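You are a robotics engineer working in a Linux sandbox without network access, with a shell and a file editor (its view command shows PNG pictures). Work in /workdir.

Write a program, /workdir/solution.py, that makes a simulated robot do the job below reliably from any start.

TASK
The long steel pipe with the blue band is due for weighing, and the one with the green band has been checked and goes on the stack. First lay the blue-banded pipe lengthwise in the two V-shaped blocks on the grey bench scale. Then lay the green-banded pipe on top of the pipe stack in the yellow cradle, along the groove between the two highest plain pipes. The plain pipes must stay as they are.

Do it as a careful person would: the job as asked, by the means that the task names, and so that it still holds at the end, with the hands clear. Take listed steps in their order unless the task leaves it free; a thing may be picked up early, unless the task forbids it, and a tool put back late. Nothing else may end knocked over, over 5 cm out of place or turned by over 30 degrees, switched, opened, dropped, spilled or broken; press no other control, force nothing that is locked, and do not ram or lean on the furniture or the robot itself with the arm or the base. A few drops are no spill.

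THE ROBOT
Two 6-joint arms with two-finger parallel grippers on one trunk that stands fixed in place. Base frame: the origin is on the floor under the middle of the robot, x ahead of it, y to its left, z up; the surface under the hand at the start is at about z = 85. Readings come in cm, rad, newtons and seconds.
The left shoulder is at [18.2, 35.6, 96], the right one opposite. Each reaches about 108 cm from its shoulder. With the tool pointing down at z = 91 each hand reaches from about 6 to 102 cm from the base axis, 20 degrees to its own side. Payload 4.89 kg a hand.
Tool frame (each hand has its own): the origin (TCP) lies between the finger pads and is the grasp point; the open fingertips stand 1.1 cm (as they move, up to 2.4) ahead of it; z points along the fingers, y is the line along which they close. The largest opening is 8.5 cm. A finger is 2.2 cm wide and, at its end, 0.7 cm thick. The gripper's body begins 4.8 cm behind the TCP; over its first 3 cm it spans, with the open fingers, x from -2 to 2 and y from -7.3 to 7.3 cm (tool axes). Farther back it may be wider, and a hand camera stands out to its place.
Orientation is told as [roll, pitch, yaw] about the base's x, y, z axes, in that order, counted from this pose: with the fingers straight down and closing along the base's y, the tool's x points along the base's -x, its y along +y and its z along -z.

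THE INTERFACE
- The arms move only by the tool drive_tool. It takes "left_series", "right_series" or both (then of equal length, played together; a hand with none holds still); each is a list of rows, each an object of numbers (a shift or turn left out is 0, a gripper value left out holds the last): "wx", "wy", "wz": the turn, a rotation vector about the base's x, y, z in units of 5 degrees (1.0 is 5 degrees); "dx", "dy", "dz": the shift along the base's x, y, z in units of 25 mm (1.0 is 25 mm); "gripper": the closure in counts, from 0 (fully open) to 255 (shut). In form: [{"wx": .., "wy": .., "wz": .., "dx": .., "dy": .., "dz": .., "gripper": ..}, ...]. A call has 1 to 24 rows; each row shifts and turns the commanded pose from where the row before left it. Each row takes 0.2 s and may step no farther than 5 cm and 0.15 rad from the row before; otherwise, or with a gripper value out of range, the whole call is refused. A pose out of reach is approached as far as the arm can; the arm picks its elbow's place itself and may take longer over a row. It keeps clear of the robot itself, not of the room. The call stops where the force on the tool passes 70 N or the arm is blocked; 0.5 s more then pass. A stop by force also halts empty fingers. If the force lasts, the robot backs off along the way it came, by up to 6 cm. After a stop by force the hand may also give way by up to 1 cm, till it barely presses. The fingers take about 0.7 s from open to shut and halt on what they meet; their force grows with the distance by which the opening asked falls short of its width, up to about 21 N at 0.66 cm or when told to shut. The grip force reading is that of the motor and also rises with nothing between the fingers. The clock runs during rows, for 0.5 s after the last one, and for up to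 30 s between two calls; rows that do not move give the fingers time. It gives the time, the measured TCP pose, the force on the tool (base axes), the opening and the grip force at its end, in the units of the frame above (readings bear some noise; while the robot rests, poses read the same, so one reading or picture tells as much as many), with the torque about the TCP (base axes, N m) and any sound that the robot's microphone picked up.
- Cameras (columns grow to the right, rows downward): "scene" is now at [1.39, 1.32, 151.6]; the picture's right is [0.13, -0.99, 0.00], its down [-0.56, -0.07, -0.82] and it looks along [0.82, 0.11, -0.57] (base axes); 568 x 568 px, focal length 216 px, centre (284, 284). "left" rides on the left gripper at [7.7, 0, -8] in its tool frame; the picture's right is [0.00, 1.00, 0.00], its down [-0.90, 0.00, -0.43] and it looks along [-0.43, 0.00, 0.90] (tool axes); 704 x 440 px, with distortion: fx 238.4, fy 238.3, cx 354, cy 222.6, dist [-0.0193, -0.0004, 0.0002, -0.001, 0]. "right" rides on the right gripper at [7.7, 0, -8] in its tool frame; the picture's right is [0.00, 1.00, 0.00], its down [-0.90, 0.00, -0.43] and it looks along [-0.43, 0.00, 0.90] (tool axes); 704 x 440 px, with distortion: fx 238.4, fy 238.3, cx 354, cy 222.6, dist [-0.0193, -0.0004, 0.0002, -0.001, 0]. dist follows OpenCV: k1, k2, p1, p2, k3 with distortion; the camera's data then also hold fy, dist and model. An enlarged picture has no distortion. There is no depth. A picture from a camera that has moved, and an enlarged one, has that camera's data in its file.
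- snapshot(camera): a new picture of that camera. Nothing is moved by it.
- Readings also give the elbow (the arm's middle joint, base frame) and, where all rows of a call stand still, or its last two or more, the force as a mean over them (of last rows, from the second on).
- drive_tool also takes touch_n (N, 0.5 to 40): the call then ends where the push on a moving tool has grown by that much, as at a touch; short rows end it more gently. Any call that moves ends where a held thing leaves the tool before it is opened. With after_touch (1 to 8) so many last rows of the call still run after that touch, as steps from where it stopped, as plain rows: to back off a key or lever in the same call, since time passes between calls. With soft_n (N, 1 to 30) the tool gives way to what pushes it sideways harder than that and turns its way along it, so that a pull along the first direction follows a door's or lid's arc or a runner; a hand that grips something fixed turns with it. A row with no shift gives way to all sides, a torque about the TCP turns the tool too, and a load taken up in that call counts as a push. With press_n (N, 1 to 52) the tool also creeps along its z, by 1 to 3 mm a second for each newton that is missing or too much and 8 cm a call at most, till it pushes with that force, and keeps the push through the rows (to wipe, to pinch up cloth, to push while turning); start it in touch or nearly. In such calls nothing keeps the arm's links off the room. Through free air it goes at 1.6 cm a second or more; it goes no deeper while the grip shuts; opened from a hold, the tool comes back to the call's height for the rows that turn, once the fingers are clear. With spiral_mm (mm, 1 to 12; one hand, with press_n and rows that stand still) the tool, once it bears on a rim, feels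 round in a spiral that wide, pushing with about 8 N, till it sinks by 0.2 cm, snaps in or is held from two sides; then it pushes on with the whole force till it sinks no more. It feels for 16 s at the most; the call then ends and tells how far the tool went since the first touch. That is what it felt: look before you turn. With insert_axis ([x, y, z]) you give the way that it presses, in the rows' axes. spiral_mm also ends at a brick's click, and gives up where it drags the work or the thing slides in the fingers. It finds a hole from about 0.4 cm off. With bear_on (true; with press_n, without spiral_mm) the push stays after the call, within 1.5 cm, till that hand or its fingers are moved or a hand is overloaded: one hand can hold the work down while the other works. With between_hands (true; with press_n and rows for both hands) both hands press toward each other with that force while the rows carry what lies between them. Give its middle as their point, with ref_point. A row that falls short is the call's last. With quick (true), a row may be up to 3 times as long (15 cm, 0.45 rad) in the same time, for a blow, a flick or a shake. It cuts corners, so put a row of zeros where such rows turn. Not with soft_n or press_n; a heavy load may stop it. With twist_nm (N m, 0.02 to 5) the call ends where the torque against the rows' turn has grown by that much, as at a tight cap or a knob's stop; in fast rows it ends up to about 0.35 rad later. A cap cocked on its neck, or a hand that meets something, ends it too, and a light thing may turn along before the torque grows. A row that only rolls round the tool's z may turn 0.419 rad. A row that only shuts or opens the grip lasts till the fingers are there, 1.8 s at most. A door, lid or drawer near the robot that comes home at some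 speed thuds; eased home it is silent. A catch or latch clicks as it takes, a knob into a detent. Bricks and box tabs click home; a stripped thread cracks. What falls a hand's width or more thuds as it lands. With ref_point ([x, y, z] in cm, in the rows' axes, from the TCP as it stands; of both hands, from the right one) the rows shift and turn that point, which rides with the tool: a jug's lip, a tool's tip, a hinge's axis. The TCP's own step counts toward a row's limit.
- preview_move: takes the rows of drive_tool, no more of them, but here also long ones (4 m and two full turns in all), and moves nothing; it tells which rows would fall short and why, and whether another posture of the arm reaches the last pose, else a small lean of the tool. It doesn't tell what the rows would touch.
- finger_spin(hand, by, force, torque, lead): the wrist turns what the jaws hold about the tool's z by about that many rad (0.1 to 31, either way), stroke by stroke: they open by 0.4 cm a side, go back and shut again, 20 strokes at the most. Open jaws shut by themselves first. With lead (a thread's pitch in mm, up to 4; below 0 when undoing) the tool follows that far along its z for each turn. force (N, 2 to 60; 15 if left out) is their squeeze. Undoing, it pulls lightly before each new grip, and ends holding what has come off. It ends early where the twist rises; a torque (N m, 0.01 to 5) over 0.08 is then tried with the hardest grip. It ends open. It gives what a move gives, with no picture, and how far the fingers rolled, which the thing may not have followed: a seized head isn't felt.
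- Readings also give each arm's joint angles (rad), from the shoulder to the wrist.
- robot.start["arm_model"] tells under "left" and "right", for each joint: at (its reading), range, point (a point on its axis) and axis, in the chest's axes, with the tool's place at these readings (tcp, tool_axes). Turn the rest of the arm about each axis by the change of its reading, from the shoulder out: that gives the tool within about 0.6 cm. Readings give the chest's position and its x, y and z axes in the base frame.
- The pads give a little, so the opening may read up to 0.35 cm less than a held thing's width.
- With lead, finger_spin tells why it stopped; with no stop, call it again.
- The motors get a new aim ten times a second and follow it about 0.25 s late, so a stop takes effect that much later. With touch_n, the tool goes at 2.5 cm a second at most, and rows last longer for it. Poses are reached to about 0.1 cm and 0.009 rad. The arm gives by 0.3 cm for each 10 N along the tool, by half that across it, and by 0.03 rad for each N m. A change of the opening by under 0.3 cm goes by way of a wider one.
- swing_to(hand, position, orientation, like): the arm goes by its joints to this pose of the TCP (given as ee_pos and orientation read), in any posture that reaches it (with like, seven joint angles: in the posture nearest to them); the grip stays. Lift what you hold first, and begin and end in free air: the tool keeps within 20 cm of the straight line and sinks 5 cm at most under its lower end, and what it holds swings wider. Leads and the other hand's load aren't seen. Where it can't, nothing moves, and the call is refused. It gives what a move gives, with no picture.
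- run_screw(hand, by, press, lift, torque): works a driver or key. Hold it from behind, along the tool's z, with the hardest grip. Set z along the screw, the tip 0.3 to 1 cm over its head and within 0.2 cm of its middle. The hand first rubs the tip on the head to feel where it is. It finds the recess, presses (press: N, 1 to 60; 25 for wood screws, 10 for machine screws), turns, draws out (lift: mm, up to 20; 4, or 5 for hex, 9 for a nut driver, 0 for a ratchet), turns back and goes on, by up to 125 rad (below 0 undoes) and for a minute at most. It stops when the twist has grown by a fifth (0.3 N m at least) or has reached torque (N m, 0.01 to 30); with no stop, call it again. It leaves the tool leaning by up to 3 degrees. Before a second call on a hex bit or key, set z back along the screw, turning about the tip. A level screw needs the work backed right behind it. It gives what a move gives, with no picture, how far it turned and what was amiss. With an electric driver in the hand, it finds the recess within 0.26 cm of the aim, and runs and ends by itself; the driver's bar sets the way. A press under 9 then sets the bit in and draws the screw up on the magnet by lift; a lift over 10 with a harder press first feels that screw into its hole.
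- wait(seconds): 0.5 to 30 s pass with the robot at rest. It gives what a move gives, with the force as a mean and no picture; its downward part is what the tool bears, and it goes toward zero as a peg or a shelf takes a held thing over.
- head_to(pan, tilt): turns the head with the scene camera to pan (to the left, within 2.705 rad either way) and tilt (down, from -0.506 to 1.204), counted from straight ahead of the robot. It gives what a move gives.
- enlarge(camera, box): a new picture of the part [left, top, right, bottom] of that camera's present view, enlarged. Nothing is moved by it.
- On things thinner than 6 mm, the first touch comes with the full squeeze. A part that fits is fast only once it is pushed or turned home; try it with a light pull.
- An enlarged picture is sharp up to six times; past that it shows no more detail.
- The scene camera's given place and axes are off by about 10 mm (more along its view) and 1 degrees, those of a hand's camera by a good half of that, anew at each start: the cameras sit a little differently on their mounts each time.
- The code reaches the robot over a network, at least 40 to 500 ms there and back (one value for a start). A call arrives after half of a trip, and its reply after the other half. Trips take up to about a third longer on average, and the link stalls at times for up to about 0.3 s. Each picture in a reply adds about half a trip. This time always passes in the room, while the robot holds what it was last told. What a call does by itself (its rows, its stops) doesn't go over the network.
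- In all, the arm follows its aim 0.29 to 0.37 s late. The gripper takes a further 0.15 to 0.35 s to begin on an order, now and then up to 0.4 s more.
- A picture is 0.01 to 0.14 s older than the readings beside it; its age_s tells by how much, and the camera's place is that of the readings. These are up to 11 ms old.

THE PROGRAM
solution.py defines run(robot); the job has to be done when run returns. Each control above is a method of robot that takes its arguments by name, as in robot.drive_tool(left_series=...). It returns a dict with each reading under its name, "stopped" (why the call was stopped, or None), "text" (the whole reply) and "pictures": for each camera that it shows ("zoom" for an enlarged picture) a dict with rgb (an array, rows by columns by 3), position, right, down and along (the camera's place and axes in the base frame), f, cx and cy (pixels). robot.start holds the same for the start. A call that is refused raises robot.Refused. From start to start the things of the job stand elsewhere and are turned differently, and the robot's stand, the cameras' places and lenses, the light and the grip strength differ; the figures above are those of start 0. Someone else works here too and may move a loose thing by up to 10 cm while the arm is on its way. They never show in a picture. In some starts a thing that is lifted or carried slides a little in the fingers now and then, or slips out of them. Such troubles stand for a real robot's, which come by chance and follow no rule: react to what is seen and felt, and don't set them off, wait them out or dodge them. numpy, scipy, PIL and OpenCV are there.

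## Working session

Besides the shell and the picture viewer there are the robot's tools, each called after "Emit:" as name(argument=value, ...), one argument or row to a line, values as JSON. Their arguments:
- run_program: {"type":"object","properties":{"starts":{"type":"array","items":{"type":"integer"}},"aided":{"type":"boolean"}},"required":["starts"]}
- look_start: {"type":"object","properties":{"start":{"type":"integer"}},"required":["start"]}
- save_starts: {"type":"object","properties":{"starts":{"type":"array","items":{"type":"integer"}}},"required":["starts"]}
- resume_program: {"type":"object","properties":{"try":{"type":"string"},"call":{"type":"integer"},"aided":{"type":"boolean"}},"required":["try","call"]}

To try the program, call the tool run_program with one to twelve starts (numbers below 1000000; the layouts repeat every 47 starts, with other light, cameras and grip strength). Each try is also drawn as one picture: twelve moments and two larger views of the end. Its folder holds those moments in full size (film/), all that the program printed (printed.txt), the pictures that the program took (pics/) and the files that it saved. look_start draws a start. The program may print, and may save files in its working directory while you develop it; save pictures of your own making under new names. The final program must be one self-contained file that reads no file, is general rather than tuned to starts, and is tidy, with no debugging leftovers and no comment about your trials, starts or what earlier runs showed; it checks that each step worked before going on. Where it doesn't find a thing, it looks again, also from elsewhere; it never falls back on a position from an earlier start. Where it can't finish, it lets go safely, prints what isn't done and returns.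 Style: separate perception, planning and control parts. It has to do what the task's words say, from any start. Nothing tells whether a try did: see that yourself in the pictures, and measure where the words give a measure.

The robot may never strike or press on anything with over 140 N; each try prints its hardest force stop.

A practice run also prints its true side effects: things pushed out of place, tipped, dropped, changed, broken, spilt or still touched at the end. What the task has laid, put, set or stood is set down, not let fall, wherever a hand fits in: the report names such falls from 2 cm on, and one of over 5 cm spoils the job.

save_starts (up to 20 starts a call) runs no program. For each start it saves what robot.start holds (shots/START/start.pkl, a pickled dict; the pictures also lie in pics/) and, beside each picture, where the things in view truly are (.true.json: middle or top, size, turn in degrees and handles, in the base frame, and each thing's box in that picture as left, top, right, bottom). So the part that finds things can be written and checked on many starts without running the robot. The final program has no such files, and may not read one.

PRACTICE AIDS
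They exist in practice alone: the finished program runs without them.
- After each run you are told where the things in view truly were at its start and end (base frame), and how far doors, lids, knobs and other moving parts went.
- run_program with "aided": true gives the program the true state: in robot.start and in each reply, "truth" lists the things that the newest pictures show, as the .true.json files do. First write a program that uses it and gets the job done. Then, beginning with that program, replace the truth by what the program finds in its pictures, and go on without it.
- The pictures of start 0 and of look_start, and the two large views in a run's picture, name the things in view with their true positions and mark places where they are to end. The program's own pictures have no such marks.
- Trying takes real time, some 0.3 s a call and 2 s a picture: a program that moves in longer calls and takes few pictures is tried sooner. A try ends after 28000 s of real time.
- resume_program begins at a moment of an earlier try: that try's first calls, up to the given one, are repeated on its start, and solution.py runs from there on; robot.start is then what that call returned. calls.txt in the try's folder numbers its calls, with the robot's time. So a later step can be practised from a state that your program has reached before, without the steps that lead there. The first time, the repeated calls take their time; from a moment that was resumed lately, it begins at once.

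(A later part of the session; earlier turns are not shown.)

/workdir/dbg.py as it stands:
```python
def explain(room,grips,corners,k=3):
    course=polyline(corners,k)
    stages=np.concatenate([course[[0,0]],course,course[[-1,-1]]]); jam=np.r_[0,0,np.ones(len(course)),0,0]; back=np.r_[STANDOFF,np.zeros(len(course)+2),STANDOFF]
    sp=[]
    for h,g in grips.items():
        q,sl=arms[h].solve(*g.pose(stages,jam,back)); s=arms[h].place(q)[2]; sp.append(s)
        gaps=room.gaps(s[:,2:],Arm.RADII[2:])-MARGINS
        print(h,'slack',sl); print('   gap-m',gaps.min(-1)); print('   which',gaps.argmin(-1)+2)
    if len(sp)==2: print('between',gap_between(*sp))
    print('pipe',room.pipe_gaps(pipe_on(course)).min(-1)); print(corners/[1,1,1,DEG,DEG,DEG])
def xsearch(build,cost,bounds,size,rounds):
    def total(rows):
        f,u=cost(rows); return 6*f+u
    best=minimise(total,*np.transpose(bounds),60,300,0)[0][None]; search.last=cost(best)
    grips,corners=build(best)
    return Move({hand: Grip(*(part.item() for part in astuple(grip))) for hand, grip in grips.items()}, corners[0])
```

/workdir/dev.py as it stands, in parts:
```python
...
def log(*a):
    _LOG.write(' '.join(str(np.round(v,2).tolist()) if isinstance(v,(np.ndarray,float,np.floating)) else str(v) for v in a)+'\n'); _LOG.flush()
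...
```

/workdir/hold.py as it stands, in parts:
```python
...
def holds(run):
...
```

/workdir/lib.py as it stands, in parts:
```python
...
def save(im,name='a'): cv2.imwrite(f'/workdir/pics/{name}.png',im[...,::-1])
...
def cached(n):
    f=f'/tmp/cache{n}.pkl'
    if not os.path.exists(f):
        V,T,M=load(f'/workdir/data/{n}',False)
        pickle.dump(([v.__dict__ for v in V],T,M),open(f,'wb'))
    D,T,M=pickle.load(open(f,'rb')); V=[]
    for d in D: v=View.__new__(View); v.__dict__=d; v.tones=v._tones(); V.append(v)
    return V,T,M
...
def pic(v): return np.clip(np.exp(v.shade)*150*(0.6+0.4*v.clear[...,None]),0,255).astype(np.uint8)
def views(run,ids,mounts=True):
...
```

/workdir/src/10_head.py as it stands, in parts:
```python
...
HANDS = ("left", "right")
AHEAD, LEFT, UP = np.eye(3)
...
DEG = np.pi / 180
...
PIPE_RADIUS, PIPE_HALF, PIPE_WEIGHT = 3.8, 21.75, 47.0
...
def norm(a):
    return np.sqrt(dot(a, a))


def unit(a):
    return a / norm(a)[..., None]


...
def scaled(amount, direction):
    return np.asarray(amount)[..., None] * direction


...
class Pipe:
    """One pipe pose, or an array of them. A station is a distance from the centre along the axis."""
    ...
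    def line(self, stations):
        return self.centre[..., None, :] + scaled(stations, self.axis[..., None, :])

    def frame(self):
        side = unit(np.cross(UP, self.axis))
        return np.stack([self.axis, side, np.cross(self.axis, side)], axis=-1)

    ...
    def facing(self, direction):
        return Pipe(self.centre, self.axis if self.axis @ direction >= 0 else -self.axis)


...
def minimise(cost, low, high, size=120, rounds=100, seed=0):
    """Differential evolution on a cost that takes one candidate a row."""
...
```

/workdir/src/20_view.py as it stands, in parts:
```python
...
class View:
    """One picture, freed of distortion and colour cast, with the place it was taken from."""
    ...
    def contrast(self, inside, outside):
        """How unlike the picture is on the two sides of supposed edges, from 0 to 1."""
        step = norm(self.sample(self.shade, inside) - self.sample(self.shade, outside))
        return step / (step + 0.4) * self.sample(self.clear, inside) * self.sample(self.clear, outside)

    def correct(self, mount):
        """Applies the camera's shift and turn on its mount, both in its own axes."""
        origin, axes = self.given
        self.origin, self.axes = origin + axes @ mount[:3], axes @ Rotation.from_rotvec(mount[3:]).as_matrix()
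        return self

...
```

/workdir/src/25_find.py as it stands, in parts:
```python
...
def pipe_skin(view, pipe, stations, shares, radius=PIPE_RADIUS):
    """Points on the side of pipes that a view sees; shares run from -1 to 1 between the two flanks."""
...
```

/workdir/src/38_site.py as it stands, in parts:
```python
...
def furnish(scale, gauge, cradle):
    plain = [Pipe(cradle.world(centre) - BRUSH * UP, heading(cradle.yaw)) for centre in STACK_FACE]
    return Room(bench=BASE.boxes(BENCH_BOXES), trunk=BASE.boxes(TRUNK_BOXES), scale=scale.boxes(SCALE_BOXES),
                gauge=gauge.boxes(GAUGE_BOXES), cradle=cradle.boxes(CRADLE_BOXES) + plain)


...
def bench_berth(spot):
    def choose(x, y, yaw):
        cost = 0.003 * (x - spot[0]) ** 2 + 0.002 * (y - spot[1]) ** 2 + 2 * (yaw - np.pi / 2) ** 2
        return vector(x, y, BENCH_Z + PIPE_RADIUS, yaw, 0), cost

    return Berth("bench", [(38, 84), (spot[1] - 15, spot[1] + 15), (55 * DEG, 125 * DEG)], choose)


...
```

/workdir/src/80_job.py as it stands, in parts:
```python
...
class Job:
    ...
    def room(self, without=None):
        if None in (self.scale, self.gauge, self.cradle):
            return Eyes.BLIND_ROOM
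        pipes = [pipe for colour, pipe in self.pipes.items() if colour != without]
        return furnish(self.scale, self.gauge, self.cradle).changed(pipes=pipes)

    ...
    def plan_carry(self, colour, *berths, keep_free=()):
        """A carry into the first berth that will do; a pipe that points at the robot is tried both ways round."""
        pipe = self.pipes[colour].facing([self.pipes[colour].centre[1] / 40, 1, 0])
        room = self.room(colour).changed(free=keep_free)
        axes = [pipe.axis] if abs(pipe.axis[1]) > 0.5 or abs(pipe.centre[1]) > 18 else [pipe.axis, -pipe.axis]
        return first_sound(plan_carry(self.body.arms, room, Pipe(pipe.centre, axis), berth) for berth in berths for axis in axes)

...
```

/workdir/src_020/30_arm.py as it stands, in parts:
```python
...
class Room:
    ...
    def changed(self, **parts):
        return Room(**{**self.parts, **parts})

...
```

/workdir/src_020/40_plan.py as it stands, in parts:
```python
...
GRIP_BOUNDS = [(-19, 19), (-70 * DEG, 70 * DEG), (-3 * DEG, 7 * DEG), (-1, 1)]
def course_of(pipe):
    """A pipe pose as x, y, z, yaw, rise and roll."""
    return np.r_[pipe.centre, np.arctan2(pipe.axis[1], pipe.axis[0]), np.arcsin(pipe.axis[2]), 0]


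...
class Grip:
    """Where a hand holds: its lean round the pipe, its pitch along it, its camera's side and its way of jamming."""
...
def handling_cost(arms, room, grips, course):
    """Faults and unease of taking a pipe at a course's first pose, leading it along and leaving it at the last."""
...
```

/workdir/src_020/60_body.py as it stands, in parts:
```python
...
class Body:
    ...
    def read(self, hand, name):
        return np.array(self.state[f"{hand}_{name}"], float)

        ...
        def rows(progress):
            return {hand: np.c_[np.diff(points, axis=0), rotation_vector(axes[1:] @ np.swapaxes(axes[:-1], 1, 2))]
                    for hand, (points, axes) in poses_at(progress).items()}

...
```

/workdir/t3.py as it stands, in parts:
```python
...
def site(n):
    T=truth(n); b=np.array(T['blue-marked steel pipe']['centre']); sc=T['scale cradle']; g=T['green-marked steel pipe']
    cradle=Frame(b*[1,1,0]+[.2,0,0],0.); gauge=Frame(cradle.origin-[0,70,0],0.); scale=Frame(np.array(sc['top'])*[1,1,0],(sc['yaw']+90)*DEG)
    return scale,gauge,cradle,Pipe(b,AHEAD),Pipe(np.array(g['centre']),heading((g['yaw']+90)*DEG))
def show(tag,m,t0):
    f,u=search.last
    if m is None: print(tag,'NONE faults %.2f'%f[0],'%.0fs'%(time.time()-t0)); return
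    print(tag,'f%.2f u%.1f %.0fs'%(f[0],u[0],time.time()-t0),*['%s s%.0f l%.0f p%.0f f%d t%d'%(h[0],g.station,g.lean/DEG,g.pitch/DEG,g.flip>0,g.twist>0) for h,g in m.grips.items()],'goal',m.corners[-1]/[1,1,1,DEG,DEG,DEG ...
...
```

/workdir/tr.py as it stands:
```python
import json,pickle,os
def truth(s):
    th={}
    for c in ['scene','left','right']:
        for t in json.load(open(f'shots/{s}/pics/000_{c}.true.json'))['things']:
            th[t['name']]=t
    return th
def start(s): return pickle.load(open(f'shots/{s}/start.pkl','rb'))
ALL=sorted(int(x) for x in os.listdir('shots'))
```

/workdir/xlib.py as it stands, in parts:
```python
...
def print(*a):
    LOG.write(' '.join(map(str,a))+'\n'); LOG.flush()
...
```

View /workdir/pics/a.png

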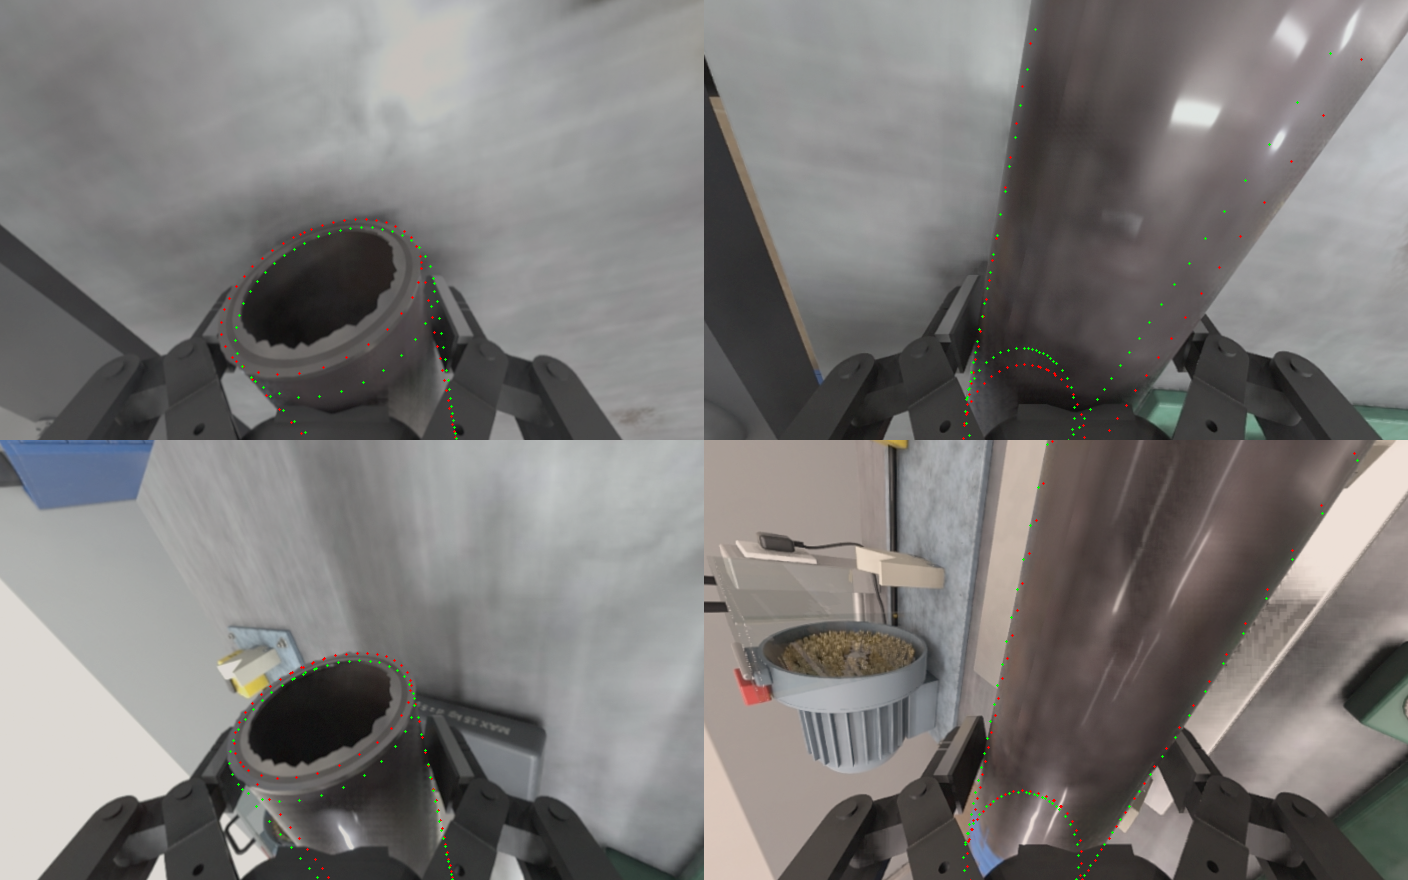

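```bash
cd /workdir; cat >> hold.py <<'E'
def fit1(r,h,ref=None):
    v=View(r[h][0]).correct(r['M'][h]); v.clear[:]=1
    v.shade=cv2.GaussianBlur(v.shade,(0,0),1.0)
    st=r['grips'][h][0]; p0,A=r[h][1]; ax=unit(r['left'][1][0]-r['right'][1][0]); dn=unit(A[:,2]-(A[:,2]@ax)*ax); sd=np.cross(ax,dn)
    def pipes(rows):
        a=unit(ax+scaled(rows[:,3],dn)+scaled(rows[:,4],sd))
        return Pipe(p0+scaled(rows[:,0],dn)+scaled(rows[:,1],sd)-scaled(st+rows[:,2],a),a)
    end=np.sign(st)*PIPE_HALF; outside=(v.origin-p0)@ax*np.sign(st)+abs(st)>PIPE_HALF
    ring=np.linspace(0,2*np.pi,40,endpoint=False)
    def cost(rows):
        p=pipes(rows)
        if outside:
            def circ(R): 
                f=p.frame(); return p.line([end])+R*(np.cos(ring)[:,None]*f[:,None,:,1]+np.sin(ring)[:,None]*f[:,None,:,2])
            return -(v.contrast(circ(3.7),circ(3.95)).mean(-1)+v.contrast(circ(2.95),circ(3.2)).mean(-1))
        s=np.clip((v.origin-p0)@ax+st+np.linspace(-5.5,5.5,23),-21.5,21.5)
        return -v.contrast(*[pipe_skin(v,p,s,[-1,1],PIPE_RADIUS+e) for e in(-.1,.1)]).mean(-1)
    best,c=minimise(cost,[-1.8,-.9,-1.2,-.07,-.03],[2.2,.9,1.2,.07,.03],60,60)
    return best,c,outside
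E
cat > a.py <<'E'
from hold import *
for run in sorted(glob.glob('/workdir/runs/023*'))[1:3]:
  print(run)
  for r in holds(run):
    F={h:fit1(r,h) for h in HANDS}
    st=[r['grips'][h][0] for h in HANDS]; w=-st[1]/(st[0]-st[1]); P=w*r['left'][1][0]+(1-w)*r['right'][1][0]
    T=min((x for n,x in r['T'].items() if 'marked' in n),key=lambda x:norm(x['centre']-P))
    if r['tag']=='take': print('  grips',[(round(g[0]),round(g[1]/DEG),F[h][2]) for h,g in r['grips'].items()])
    print('  %3d'%r['time'],' '.join('%s d%5.2f y%5.2f c%.2f F%3.0f T%.1f o%.2f |'%(h[0],*F[h][0][:2],-F[h][1],-r[h][2][2],abs(r[h][3]@r[h][1][1][:,2]),r[h][4]) for h in HANDS),'mean %.2f true %.2f'%(w*F['left'][0][0]+(1-w)*F['right'][0][0],P[2]-T['centre'][2]))
E
python a.py
```

```text
/workdir/runs/023_start177
  grips [(12, 9, np.False_), (-19, 35, np.True_)]
  109 l d-0.84 y 0.01 c0.52 F -0 T2.3 o8.50 | r d-0.82 y 0.05 c1.37 F -0 T3.4 o8.44 | mean -0.83 true -0.87
  114 l d-0.88 y 0.03 c0.50 F 24 T2.6 o8.57 | r d-0.72 y 0.04 c1.34 F 22 T3.5 o8.56 | mean -0.82 true -0.87
  116 l d-0.95 y-0.06 c0.50 F 24 T2.4 o8.57 | r d-0.77 y 0.02 c1.35 F 23 T3.5 o8.56 | mean -0.88 true -0.87
  122 l d-0.50 y-0.05 c0.55 F 24 T2.3 o8.57 | r d-0.77 y 0.00 c1.41 F 23 T3.1 o8.66 | mean -0.61 true -0.63
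  126 l d-0.13 y 0.06 c0.57 F 24 T2.6 o8.58 | r d-0.70 y-0.03 c1.32 F 24 T3.1 o8.66 | mean -0.35 true -0.47
  129 l d-0.09 y 0.04 c0.55 F 24 T2.6 o8.58 | r d-1.02 y-0.09 c1.24 F 23 T3.1 o8.66 | mean -0.45 true -0.50
  grips [(19, 11, np.True_), (-12, -3, np.False_)]
  203 l d-1.06 y-0.16 c1.25 F  3 T2.4 o8.48 | r d-0.46 y-0.23 c0.52 F -0 T2.4 o8.52 | mean -0.69 true -0.93
  207 l d-0.83 y-0.01 c1.33 F 19 T2.3 o8.53 | r d-0.64 y-0.08 c0.57 F 27 T2.4 o8.55 | mean -0.71 true -0.88
  210 l d-0.45 y-0.10 c1.44 F 19 T2.3 o8.57 | r d-0.59 y-0.02 c0.59 F 28 T2.1 o8.55 | mean -0.54 true -0.73
  214 l d 0.90 y 0.04 c1.36 F 21 T2.4 o8.57 | r d-0.59 y-0.02 c0.60 F 26 T1.2 o8.61 | mean -0.02 true -0.26
  220 l d 0.88 y 0.03 c1.30 F 20 T2.8 o8.57 | r d-0.55 y-0.01 c0.64 F 27 T2.8 o8.64 | mean -0.01 true -0.29
  224 l d 1.01 y 0.10 c1.25 F 20 T2.5 o8.57 | r d-0.54 y 0.03 c0.64 F 28 T2.9 o8.64 | mean 0.05 true -0.20
  grips [(6, 25, np.False_), (-9, -3, np.False_)]
  349 l d-1.02 y-0.29 c0.51 F -0 T3.0 o8.46 | r d-0.81 y-0.07 c0.54 F -0 T3.3 o8.43 | mean -0.93 true -0.89
  353 l d-0.81 y 0.07 c0.53 F 21 T2.5 o8.52 | r d-0.63 y-0.08 c0.57 F 22 T2.5 o8.49 | mean -0.73 true -0.93
  356 l d-0.96 y 0.06 c0.50 F 28 T1.9 o8.56 | r d-0.72 y-0.06 c0.55 F 18 T3.0 o8.49 | mean -0.86 true -0.85
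  360 l d-0.25 y-0.00 c0.52 F 37 T2.2 o8.63 | r d 0.20 y-0.02 c0.63 F 10 T1.9 o8.56 | mean -0.07 true -0.21
  364 l d-0.58 y-0.04 c0.42 F 38 T2.4 o8.63 | r d 0.23 y-0.05 c0.64 F  8 T2.1 o8.54 | mean -0.24 true -0.26
  368 l d-0.10 y-0.02 c0.40 F 37 T2.4 o8.63 | r d 0.28 y-0.10 c0.60 F 10 T2.1 o8.54 | mean 0.06 true -0.19
  grips [(11, -3, np.False_), (-19, 23, np.True_)]
  431 l d-0.85 y 0.01 c0.52 F  0 T3.0 o8.60 | r d-0.73 y 0.21 c1.32 F -1 T2.2 o8.63 | mean -0.81 true -0.89
  434 l d-0.81 y 0.06 c0.53 F 26 T2.6 o8.60 | r d-0.62 y 0.29 c1.30 F 20 T2.1 o8.63 | mean -0.74 true -0.87
  438 l d-0.85 y 0.04 c0.55 F 28 T2.8 o8.60 | r d-0.36 y 0.34 c1.38 F 20 T1.7 o8.57 | mean -0.67 true -0.82
  442 l d-0.70 y-0.02 c0.54 F 27 T2.8 o8.60 | r d-0.45 y 0.36 c1.45 F 20 T1.8 o8.57 | mean -0.61 true -0.77
  447 l d-0.20 y 0.55 c0.59 F 27 T2.9 o8.60 | r d-0.46 y 0.41 c1.38 F 20 T2.2 o8.57 | mean -0.30 true -0.04
  451 l d-0.32 y 0.62 c0.58 F 28 T3.0 o8.60 | r d-0.46 y 0.38 c1.40 F 19 T2.1 o8.57 | mean -0.37 true -0.05
/workdir/runs/023_start183
  grips [(11, 9, np.False_), (-19, 35, np.True_)]
  117 l d 0.61 y 0.09 c0.54 F  2 T3.0 o8.56 | r d-1.57 y-0.11 c1.45 F -0 T3.0 o8.42 | mean -0.18 true -0.86
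  120 l d-0.85 y 0.02 c0.53 F 25 T2.6 o8.60 | r d-1.52 y-0.08 c1.43 F 21 T2.8 o8.47 | mean -1.09 true -0.87
  123 l d-1.09 y 0.33 c0.49 F 25 T2.6 o8.60 | r d-1.58 y-0.09 c1.42 F 21 T2.9 o8.47 | mean -1.27 true -0.88
  129 l d 0.62 y 0.21 c0.55 F 28 T2.3 o8.55 | r d-0.79 y-0.09 c1.45 F 20 T2.4 o8.60 | mean 0.11 true -0.66
  133 l d-0.70 y 0.17 c0.56 F 28 T2.7 o8.55 | r d-0.61 y 0.03 c1.33 F 20 T2.1 o8.60 | mean -0.66 true -0.61
  136 l d-0.76 y 0.07 c0.54 F 27 T2.7 o8.55 | r d-0.67 y-0.01 c1.28 F 20 T1.8 o8.60 | mean -0.72 true -0.60
  grips [(19, 3, np.True_), (-12, -3, np.False_)]
  203 l d-0.76 y 0.25 c1.16 F -0 T2.6 o8.52 | r d-1.46 y 0.08 c0.56 F  0 T2.6 o8.48 | mean -1.20 true -0.94
  208 l d-0.72 y 0.32 c1.23 F 19 T2.4 o8.59 | r d-1.33 y 0.03 c0.59 F 30 T2.3 o8.52 | mean -1.10 true -0.90
  213 l d-0.80 y 0.10 c1.18 F 19 T2.7 o8.51 | r d-1.33 y 0.02 c0.60 F 28 T3.1 o8.68 | mean -1.13 true -0.77
  219 l d-0.07 y 0.09 c1.38 F 20 T4.1 o8.62 | r d-0.02 y 0.10 c0.65 F 28 T3.6 o8.61 | mean -0.04 true 0.14
  222 l d 0.02 y 0.16 c1.37 F 19 T3.9 o8.62 | r d 0.01 y 0.09 c0.66 F 27 T3.6 o8.61 | mean 0.02 true 0.15
  grips [(9, 38, np.False_), (-6, 8, np.False_)]
  349 l d-0.83 y-0.04 c0.51 F -3 T2.5 o8.50 | r d-1.32 y-0.18 c0.51 F  0 T3.4 o8.42 | mean -1.12 true -0.83
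  353 l d-1.21 y-0.08 c0.52 F 20 T2.3 o8.56 | r d-0.86 y-0.27 c0.54 F 26 T3.0 o8.46 | mean -1.00 true -0.85
  357 l d-0.90 y-0.08 c0.51 F 17 T1.8 o8.56 | r d-1.35 y 0.03 c0.61 F 29 T3.1 o8.50 | mean -1.17 true -0.81
  361 l d-0.04 y 0.18 c0.58 F 27 T2.6 o8.56 | r d-0.76 y-0.01 c0.62 F 20 T2.1 o8.55 | mean -0.46 true -0.07
  365 l d 0.16 y 0.27 c0.45 F 29 T2.9 o8.59 | r d 0.01 y 0.00 c0.61 F 16 T2.2 o8.55 | mean 0.07 true 0.25
  369 l d-0.04 y 0.06 c0.45 F 32 T3.2 o8.59 | r d 0.10 y-0.07 c0.55 F 14 T2.0 o8.55 | mean 0.04 true 0.30
  grips [(11, -5, np.False_), (-19, 23, np.True_)]
  423 l d-0.93 y 0.18 c0.54 F  1 T2.6 o8.51 | r d-1.76 y-0.02 c1.31 F -1 T3.0 o8.45 | mean -1.23 true -0.92
  427 l d-0.82 y 0.12 c0.56 F 32 T2.4 o8.53 | r d-1.51 y-0.06 c1.38 F 15 T2.5 o8.49 | mean -1.07 true -0.91
  431 l d-0.63 y 0.13 c0.57 F 32 T2.8 o8.45 | r d-0.98 y-0.09 c1.49 F 14 T1.9 o8.57 | mean -0.76 true -0.61
  436 l d-0.64 y-0.04 c0.55 F 32 T3.1 o8.53 | r d-0.66 y-0.04 c1.30 F 15 T2.0 o8.57 | mean -0.65 true -0.37
  440 l d-0.52 y 0.02 c0.54 F 32 T3.0 o8.53 | r d-0.66 y-0.05 c1.31 F 14 T2.1 o8.57 | mean -0.57 true -0.37
```

```bash
cd /workdir; python - <<'E'
import glob,re
for d in sorted(glob.glob('runs/01[6-9]*')+glob.glob('runs/02*')):
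    try: L=open(d+'/log.txt').read().split('\n')
    except: continue
    n=0
    for i,l in enumerate(L):
        if l.startswith('MOVE'): mv=l; seen=False; n+=1
        if 'held thing left' in l and 'leave' not in l and not seen:
            seen=True; print(d[5:],mv[:75])
            for k in (i-2,i-1,i): print('    ',re.sub(r'stopped in row (\d+) \((\w).*',r'row\1\2',L[k])[:150])
E
```

```text
017_start0 MOVE blue f0.00 u2.5 l s19 l0 p-1 f1 t1 r s-6 l-1 p-0 f1 t0 goal [74.45, -3
       262 _meet/carry L 45.9 15.9 110.0 F[3, 0, -13] T-4.0 o8.67 R 53.9 -8.5 109.9 F[-3, 0, -33] T3.0 o8.63 | [52.0, -2.7, 110.0]  
       264 _lead/carry L 46.0 12.7 110.5 F[12, 1, -37] T-1.4 o8.62 R 56.2 -10.7 113.2 F[-2, 0, 2] T-0.0 o7.34 | [52.3, -5.4, 106.2] row6r
       266 settle L 45.9 12.6 111.6 F[0, 0, 0] T0.0 o4.62 R 56.2 -10.9 111.5 F[0, 0, 0] T-0.0 o0.00 | [52.0, -4.6, 96.2] row3l
019_start27 MOVE green f0.00 u6.7 l s10 l-10 p-1 f0 t0 r s-19 l11 p-1 f0 t1 goal [69.58
       509 _twist/_tighten L 74.2 26.4 111.2 F[16, 10, -32] T3.1 o8.50 R 45.4 15.8 111.0 F[-16, -9, -15] T-1.9 o8.49 | [64.9, 23.0, 111.3]  
       511 _twist/_tighten L 74.2 26.4 111.2 F[15, 9, -32] T3.2 o8.50 R 45.3 15.8 111.0 F[-16, -10, -15] T-2.2 o8.49 | [64.9, 23.0, 111.3]  
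       513 _lead/carry L 76.6 31.3 112.2 F[-2, -7, -68] T-3.5 o7.99 R 46.8 24.9 112.3 F[0, 0, 0] T0.0 o3.47 | [70.5, 26.5, 104.4] row8r
019_start27 MOVE green f0.00 u4.9 l s12 l15 p-1 f0 t1 r s-19 l31 p-0 f0 t0 goal [42.91,
       847 _meet/carry L 80.4 36.0 117.6 F[3, 1, -25] T-2.8 o8.41 R 49.3 36.8 115.5 F[-4, 0, -21] T3.4 o8.53 | [68.3, 36.3, 116.2]  
       852 _lead/carry L 73.5 19.7 106.9 F[1, 2, -23] T-2.9 o8.41 R 43.5 11.3 105.6 F[-1, -2, -21] T3.6 o8.53 | [61.8, 16.4, 105.8]  
       857 _lead/carry L 65.7 3.0 97.8 F[0, 0, 1] T0.0 o1.99 R 39.6 -14.0 95.7 F[-1, -3, -24] T0.7 o8.45 | [53.9, -2.0, 92.6] row20l
020_start14 MOVE blue f0.00 u5.3 l s13 l8 p-0 f0 t0 r s-19 l29 p-1 f0 t1 goal [43.76, -
       140 _lead/carry L 75.7 35.4 117.2 F[0, 3, -31] T3.4 o8.59 R 43.9 35.5 117.0 F[0, -4, -16] T-2.6 o8.62 | [62.7, 35.3, 117.5]  
       144 _lead/carry L 64.0 3.6 96.5 F[-3, 4, -29] T3.5 o8.60 R 37.3 -13.8 96.4 F[3, -4, -17] T-2.3 o8.55 | [53.0, -3.5, 95.8]  
       147 _lead/carry L 50.8 9.4 94.8 F[0, 0, 0] T0.0 o6.07 R 39.9 -20.6 92.5 F[-3, -1, -24] T-1.0 o8.20 | [46.9, -3.4, 90.4] row10l
020_start30 MOVE blue f0.00 u6.4 l s12 l8 p-0 f0 t0 r s-19 l34 p-0 f0 t1 goal [41.35, 4
       136 _lead/carry L 56.9 19.4 108.8 F[8, 9, -33] T2.5 o8.64 R 34.6 -3.1 109.3 F[-9, -9, -14] T-2.7 o8.64 | [49.2, 11.2, 109.8]  
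       139 _lead/carry L 40.9 17.1 92.4 F[-1, 11, -33] T2.3 o8.64 R 40.9 -14.8 92.2 F[1, -11, -13] T-2.0 o8.60 | [41.2, 5.9, 93.1]  
       140 _meet/_lay L 40.5 17.2 91.8 F[-3, 10, -32] T1.3 o8.29 R 41.2 -15.0 92.3 F[10, -15, -1] T0.4 o5.21 | [41.6, 6.5, 90.7] row1r
020_start30 MOVE green f0.00 u3.6 l s19 l12 p-3 f1 t0 r s-7 l6 p4 f0 t1 goal [45.64, 10
       413 settle/_lay L 44.8 29.8 88.8 F[2, 10, -10] T2.0 o8.61 R 45.8 3.0 88.8 F[-2, -10, -37] T-2.7 o8.65 | [45.7, 9.2, 89.5]  
       415 settle/_lay L 45.0 29.8 88.6 F[3, 14, -1] T1.8 o8.61 R 45.8 3.0 88.3 F[-3, -12, -37] T-2.7 o8.65 | [45.7, 9.1, 89.0]  
       416 settle/_lay L 45.0 29.8 88.9 F[-4, 0, 3] T0.5 o7.24 R 45.7 2.9 88.2 F[1, -1, -33] T-0.9 o8.52 | [45.8, 9.2, 88.8] row3l
022_start163 MOVE blue f0.00 u4.0 l s19 l3 p-1 f1 t1 r s-8 l-3 p-0 f1 t0 goal [65.16, -4
       228 _lead/carry L 43.5 31.2 100.1 F[-3, 16, -13] T-1.8 o8.59 R 44.0 3.5 99.9 F[3, -16, -33] T2.6 o8.59 | [43.8, 10.8, 100.7]  
       232 _lead/carry L 38.8 -4.9 104.4 F[-16, 8, -12] T-1.4 o8.53 R 60.6 -22.0 104.8 F[16, -8, -36] T2.4 o8.59 | [55.1, -17.7, 104.9]  
       233 _twist/_tighten L 38.9 -5.1 104.5 F[1, 0, -1] T0.0 o5.28 R 60.7 -21.1 105.5 F[0, 4, 0] T0.0 o7.71 | [54.7, -15.6, 96.4] row3l
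022_start183 MOVE blue f0.00 u6.3 l s11 l9 p-0 f0 t0 r s-19 l35 p-0 f0 t1 goal [45.96, 2
       130 _meet/_lay L 46.5 13.8 91.6 F[-4, 16, -35] T3.0 o8.63 R 44.8 -17.1 91.5 F[4, -16, -13] T-1.5 o8.57 | [46.2, 3.5, 91.7]  
       132 _lead/_lay L 46.3 13.8 89.8 F[-6, 12, -34] T3.0 o8.63 R 44.7 -17.1 89.8 F[6, -11, -12] T-1.4 o8.57 | [46.1, 3.5, 90.0]  
       134 _twist/_tighten L 45.9 13.9 89.8 F[-6, 7, -35] T1.3 o8.35 R 44.9 -17.2 90.5 F[2, -12, 2] T0.1 o5.81 | [46.2, 3.8, 89.2] row3r
```

```bash
cd /workdir; grep -v "^  " runs/016_start40/log.txt | cut -c1-220 | head -20; cat > a.py <<'E'
from lib import *
V=views('/workdir/runs/016_start40',range(8))
for n,t in V[0].T.items(): print(n,t.get('centre',t.get('top')),t.get('yaw'),t.get('tilt'),t.get('foot_top_z'))
R=[v for v in V if v.hand=='right']
save(np.vstack([np.hstack([pic(v) for v in R[:2]]),np.hstack([pic(v) for v in R[2:]])]))
E
python a.py; cat t6.py | head -40
```

```text
0 3.4 [50.29, 36.32, 127.1] [53.28, -38.22, 122.14] [0.0, 0.0, 0.0, 0.0, 0.0, -0.01]
1 8.0 [64.38, 46.89, 128.69] [69.87, -51.39, 124.26] [0.0, 0.0, -0.01, -0.0, 0.0, 0.01]
2 12.7 [70.48, 36.11, 124.25] [74.41, -38.59, 121.46] [-0.0, -0.02, 0.03, 0.02, -0.0, 0.0]
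3 17.5 [64.09, 24.79, 128.65] [69.85, -24.54, 124.23] [-0.0, 0.0, -0.01, -0.01, 0.0, -0.01]
scale [51.06, -62.43, 109.62]
scale [50.61, -51.26, 112.42]
green [76.5, -42.67, 109.78]
green [76.81, -58.3, 108.0]
end 36.2
exec(open('t3.py').read().split("if __name__")[0]); exec(open('dbg.py').read())
for n in map(int,sys.argv[1:]):
    scale,gauge,cradle,blue,green=site(n); room=furnish(scale,gauge,cradle)
    V,T,M=cached(n); green=find_pipe([v for v in V if v.hand=='right'],'green',green)
    spot=np.array([47,cradle.origin[1]-38]); home=Pipe(scale.world([0,0,VEE_Z]),heading(scale.yaw))
    gap=Room(g=[green]).pipe_gaps(Pipe(np.array([home.centre,home.at(-8),[*spot,88.8]]),np.array([home.axis,home.axis,LEFT]))).min(-1)
    green=green.facing([green.centre[1]/40,1,0]); print(n,green,gap)
    t0=time.time()
    if gap.min()<4: r=room.changed(b=[blue,Pipe(np.r_[47,spot[1],88.8],LEFT)]); m=plan_carry(arms,r,green,bench_berth([cradle.origin[0]-3,spot[1]])); show('   park',m,t0); show('   T4',plan_carry(arms,room,pipe_on(m.corners[-1]),groove_berth(cradle)),t0)
    else: r=room.changed(b=[home]); m=plan_carry(arms,r,green,bench_berth(spot)); show('   T3',m,t0)
    if search.last[0][0]>0.5: explain(r,m.grips,m.corners,2)Traceback (most recent call last):
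  File "/workdir/a.py", line 2, in <module>
    V=views('/workdir/runs/016_start40',range(8))
  File "/workdir/lib.py", line 54, in views
    h,p,s,T,t=pickle.load(open(run+'/view%03d.pkl'%i,'rb')); p['rgb']=cv2.imdecode(p['rgb'],1)
                          ~~~~^^^^^^^^^^^^^^^^^^^^^^^^^^^^
FileNotFoundError: [Errno 2] No such file or directory: '/workdir/runs/016_start40/view000.pkl'
```

View /workdir/pics/a.png

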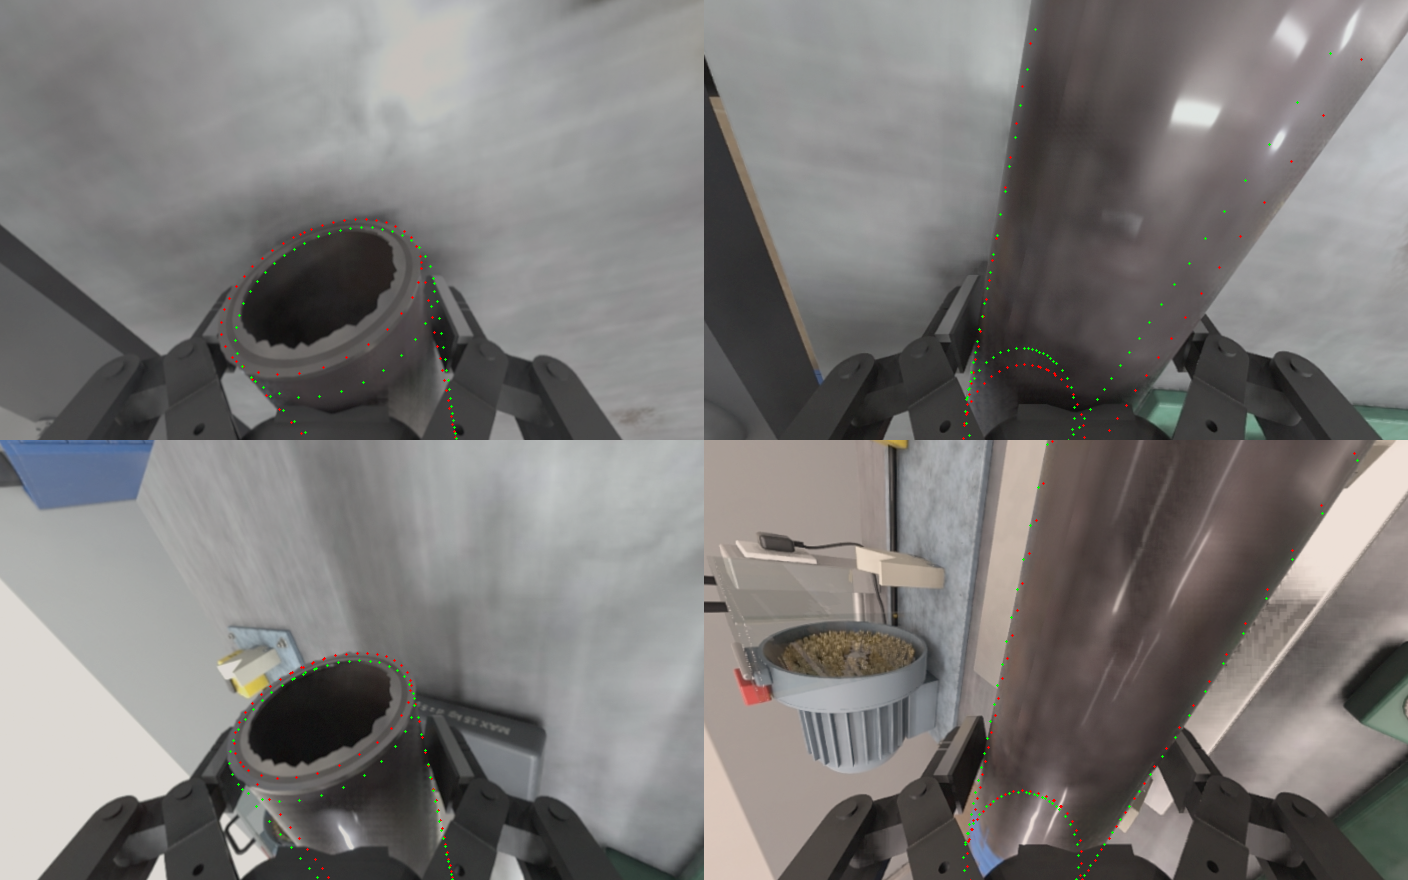

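```bash
cd /workdir; cat > a.py <<'E'
from lib import *
V,T,M=cached(40)
for n,t in T.items(): print(n,t.get('centre',t.get('top')),t.get('yaw'),t.get('tilt'),t.get('foot_top_z'))
R=[v for v in V if v.hand=='right']; print(len(R))
save(np.vstack([np.hstack([pic(v) for v in R[2:4]]),np.hstack([pic(v) for v in R[6:8]])]))
E
python a.py; cat t3.py | head -30; cat dbg.py
```

```text
blue-marked steel pipe [75.8, 40.0, 110.9] -90.0 0 [107.1, 114.8]
scale cradle [56.4, -51.6, 92.3] -93.0 None None
green-marked steel pipe [79.7, -45.2, 88.8] -108.0 161 [84.0, 93.7]
pipe stack top [76.0, 40.0, 107.1] -90.0 None None
steel pipe [75.8, 43.8, 91.2] -90.0 0 [87.4, 95.0]
gauge anvil [52.0, -30.0, 93.0] None None None
gauge power key [77.5, -37.5, 88.4] None None None
rubber stamp [88.0, -18.0, 88.9] -85.0 0 [85.0, 92.8]
red end cap [88.5, -7.0, 90.5] -10.0 0 [89.7, 91.3]
pipe sample ring [88.5, -7.0, 88.0] -10.0 0 [85.0, 91.0]
8
exec(open('lib.py').read())
from tr import *
import sys
np.set_printoptions(precision=1,suppress=True,linewidth=190)
S0=start(0); arms={h:Arm(h,S0) for h in HANDS}
def site(n):
    T=truth(n); b=np.array(T['blue-marked steel pipe']['centre']); sc=T['scale cradle']; g=T['green-marked steel pipe']
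    cradle=Frame(b*[1,1,0]+[.2,0,0],0.); gauge=Frame(cradle.origin-[0,70,0],0.); scale=Frame(np.array(sc['top'])*[1,1,0],(sc['yaw']+90)*DEG)
    return scale,gauge,cradle,Pipe(b,AHEAD),Pipe(np.array(g['centre']),heading((g['yaw']+90)*DEG))
def show(tag,m,t0):
    f,u=search.last
    if m is None: print(tag,'NONE faults %.2f'%f[0],'%.0fs'%(time.time()-t0)); return
    print(tag,'f%.2f u%.1f %.0fs'%(f[0],u[0],time.time()-t0),*['%s s%.0f l%.0f p%.0f f%d t%d'%(h[0],g.station,g.lean/DEG,g.pitch/DEG,g.flip>0,g.twist>0) for h,g in m.grips.items()],'goal',m.corners[-1]/[1,1,1,DEG,DEG,DEG],'z',m.corners[:,2],flush=True)
if __name__=='__main__':
  print(arms['left'].low,arms['left'].high)
  for n in map(int,sys.argv[1:]):
    scale,gauge,cradle,blue,green=site(n); room=furnish(scale,gauge,cradle)
    spot=np.array([47,cradle.origin[1]-38]); bp=Pipe(np.r_[spot,88.8],LEFT)
    t0=time.time(); m=plan_carry(arms,room,bp,groove_berth(cradle)); show(f'{n} T4',m,t0)
    t0=time.time(); m=plan_carry(arms,room.changed(green=[green]),bp,vee_berth(scale)); show(f'{n} T2 {scale.origin[:2]}',m,t0)
    if m is None:
        t0=time.time(); m=plan_carry(arms,room.changed(green=[green]),bp,ramp_berth(scale)); show(f'{n} S2',m,t0)
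    t0=time.time(); m=plan_carry(arms,room.changed(blue=[Pipe(scale.world([0,0,VEE_Z]),AHEAD)]),green.facing([-1,.5,0]),bench_berth(spot)); show(f'{n} T3 {green.centre}',m,t0)
def explain(room,grips,corners,k=3):
    course=polyline(corners,k)
    stages=np.concatenate([course[[0,0]],course,course[[-1,-1]]]); jam=np.r_[0,0,np.ones(len(course)),0,0]; back=np.r_[STANDOFF,np.zeros(len(course)+2),STANDOFF]
    sp=[]
    for h,g in grips.items():
        q,sl=arms[h].solve(*g.pose(stages,jam,back)); s=arms[h].place(q)[2]; sp.append(s)
        gaps=room.gaps(s[:,2:],Arm.RADII[2:])-MARGINS
        print(h,'slack',sl); print('   gap-m',gaps.min(-1)); print('   which',gaps.argmin(-1)+2)
    if len(sp)==2: print('between',gap_between(*sp))
    print('pipe',room.pipe_gaps(pipe_on(course)).min(-1)); print(corners/[1,1,1,DEG,DEG,DEG])
def xsearch(build,cost,bounds,size,rounds):
    def total(rows):
        f,u=cost(rows); return 6*f+u
    best=minimise(total,*np.transpose(bounds),60,300,0)[0][None]; search.last=cost(best)
    grips,corners=build(best)
    return Move({hand: Grip(*(part.item() for part in astuple(grip))) for hand, grip in grips.items()}, corners[0])
```

View /workdir/pics/a.png

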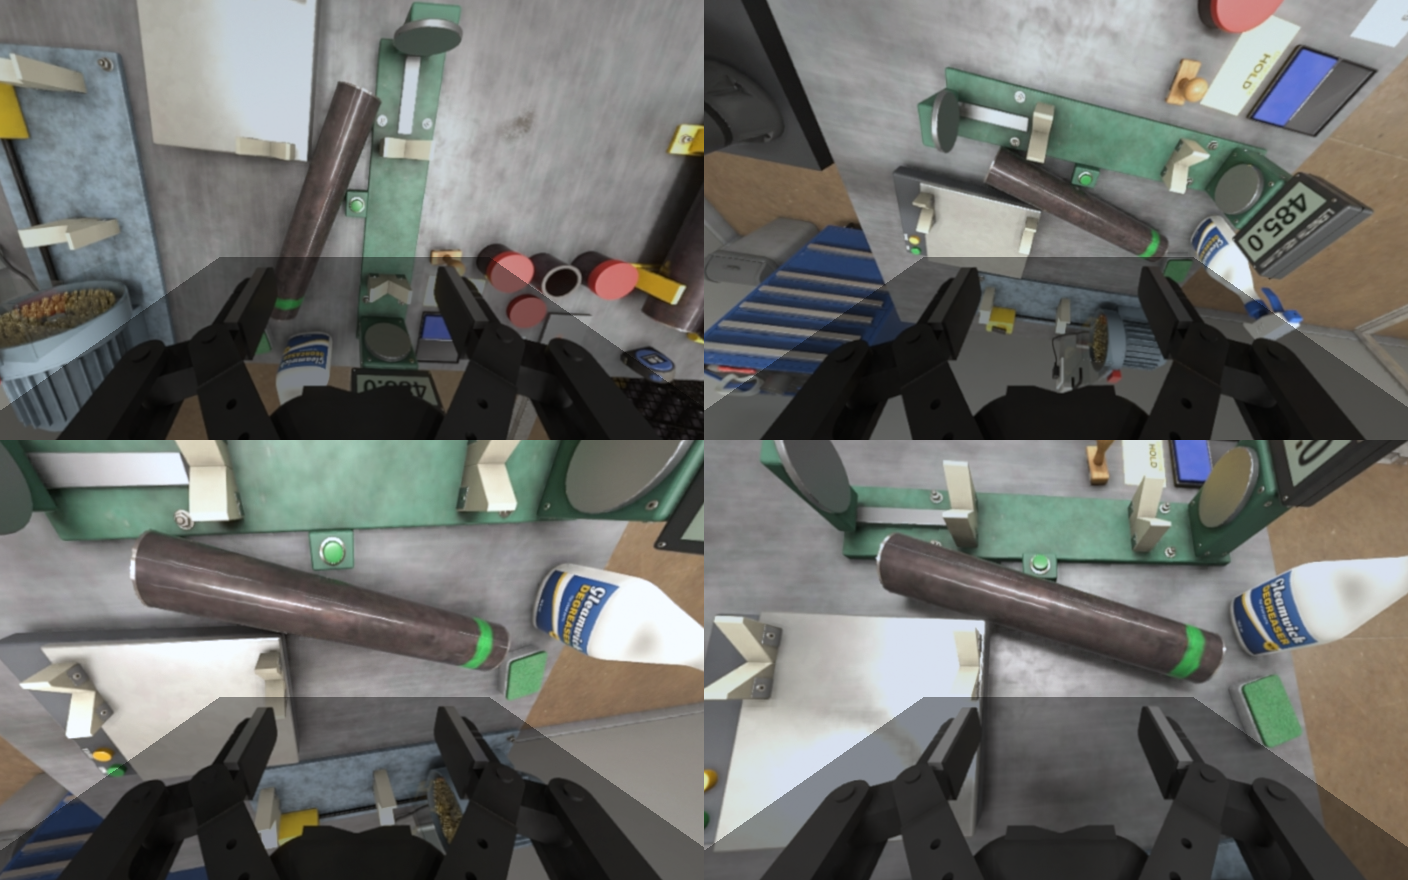

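```bash
cd /workdir; cat > t8.py <<'E'
exec(open('t3.py').read().split("if __name__")[0]); exec(open('dbg.py').read())
scale,gauge,cradle,blue,green=site(40); room=furnish(scale,gauge,cradle)
spot=np.array([47,2.]); green=green.facing([-1,1,0]); print(green)
r=room.changed(b=[blue,Pipe(np.r_[spot,88.8],LEFT)])
t0=time.time(); m=plan_carry(arms,r,green,bench_berth([73,2])); show('park',m,t0); explain(r,m.grips,m.corners,2)
c=course_of(green)
print('single-hand feasibility at the start')
for hand,sts in (('left',range(19,3,-1)),('right',range(-19,2,3))):
  for st in sts:
    def cost(rows):
        g={hand:Grip(np.full((len(rows),1),st),*rows.T[...,None])}
        return handling_cost(arms,r,g,np.tile(np.array([c,c+[0,0,3,0,0,0]]),(len(rows),1,1))[:,[0,1,0]])[0]
    b,f=minimise(cost,*np.transpose(GRIP_BOUNDS[1:]+[(-1,1)]),40,30); print(hand,st,'%.2f'%f,b[:2]/DEG,b[2:]>0)
E
python t8.py
```

```text
Pipe(centre=array([ 79.7, -45.2,  88.8]), axis=array([-1. ,  0.3, -0. ]))
park f2.55 u7.0 13s l s19 l42 p-2 f1 t0 r s-9 l16 p-1 f1 t1 goal [ 67.2  -0.6  88.8  67.3   0.  -19. ] z [ 88.8 104.9 102.   97.7  88.8]
left slack [4.8 2.8 2.8 3.2 2.9 6.2 4.9 4.4 5.  6.4 7.6 7.6 2.8]
   gap-m [-1.8 -2.6 -2.5  1.2  2.4  3.5  3.5  3.5  3.2  1.2 -1.  -0.7  0.5]
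   which [19 17 16 16 26  2  2  2  7  7 17  7  6]
right slack [ 5.1  7.4  7.4  6.6  5.   7.3 10.5 10.5  5.2  5.2  5.2 10.5 10.5]
   gap-m [3.5 0.5 0.6 3.5 3.5 3.5 3.5 3.5 3.5 3.5 1.4 1.4 3.5]
   which [ 2 26 26  2  2  2  2  2  2  2 25 25  2]
between [12.5 10.2 10.2 10.3  9.3 14.4 14.7 14.7 14.7 14.7 14.7 14.4 15.1]
pipe [-0.   2.8  3.6  6.   6.   4.1  5.2  4.1  0.5]
[[ 79.7 -45.2  88.8 162.   -0.    0. ]
 [ 76.9 -43.5 104.9 162.    0.    0. ]
 [ 73.1 -22.1 102.  114.6   0.   -9.5]
 [ 67.2  -0.6  97.7  67.3   0.  -19. ]
 [ 67.2  -0.6  88.8  67.3   0.  -19. ]]
single-hand feasibility at the start
left 19 2.15 [28.2  7. ] [False False]
left 18 3.16 [32.3  7. ] [False False]
left 17 4.16 [36.9  7. ] [False False]
left 16 4.19 [55.3 -1.5] [ True  True]
left 15 3.72 [50.9  6.3] [False  True]
left 14 4.25 [44.6  7. ] [False  True]
left 13 5.11 [52.9  7. ] [False  True]
left 12 5.88 [56.2  7. ] [False  True]
left 11 6.59 [55.6  7. ] [False  True]
left 10 7.32 [55.  7.] [False  True]
left 9 8.15 [52.8  7. ] [False  True]
left 8 9.05 [51.1  7. ] [False  True]
left 7 9.97 [51.6  7. ] [False  True]
left 6 10.89 [52.  7.] [False  True]
left 5 11.81 [52.5  7. ] [False False]
left 4 12.73 [53.  7.] [False  True]
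right -19 0.03 [-23.5  -3. ] [ True False]
right -16 0.00 [-21.8   1.3] [ True  True]
right -13 0.00 [10.   0.2] [ True False]
right -10 0.00 [6.1 6.4] [ True False]
right -7 0.00 [6.1 6.4] [ True False]
right -4 0.00 [6.1 6.4] [ True False]
right -1 0.00 [16.2  0.8] [ True  True]
```

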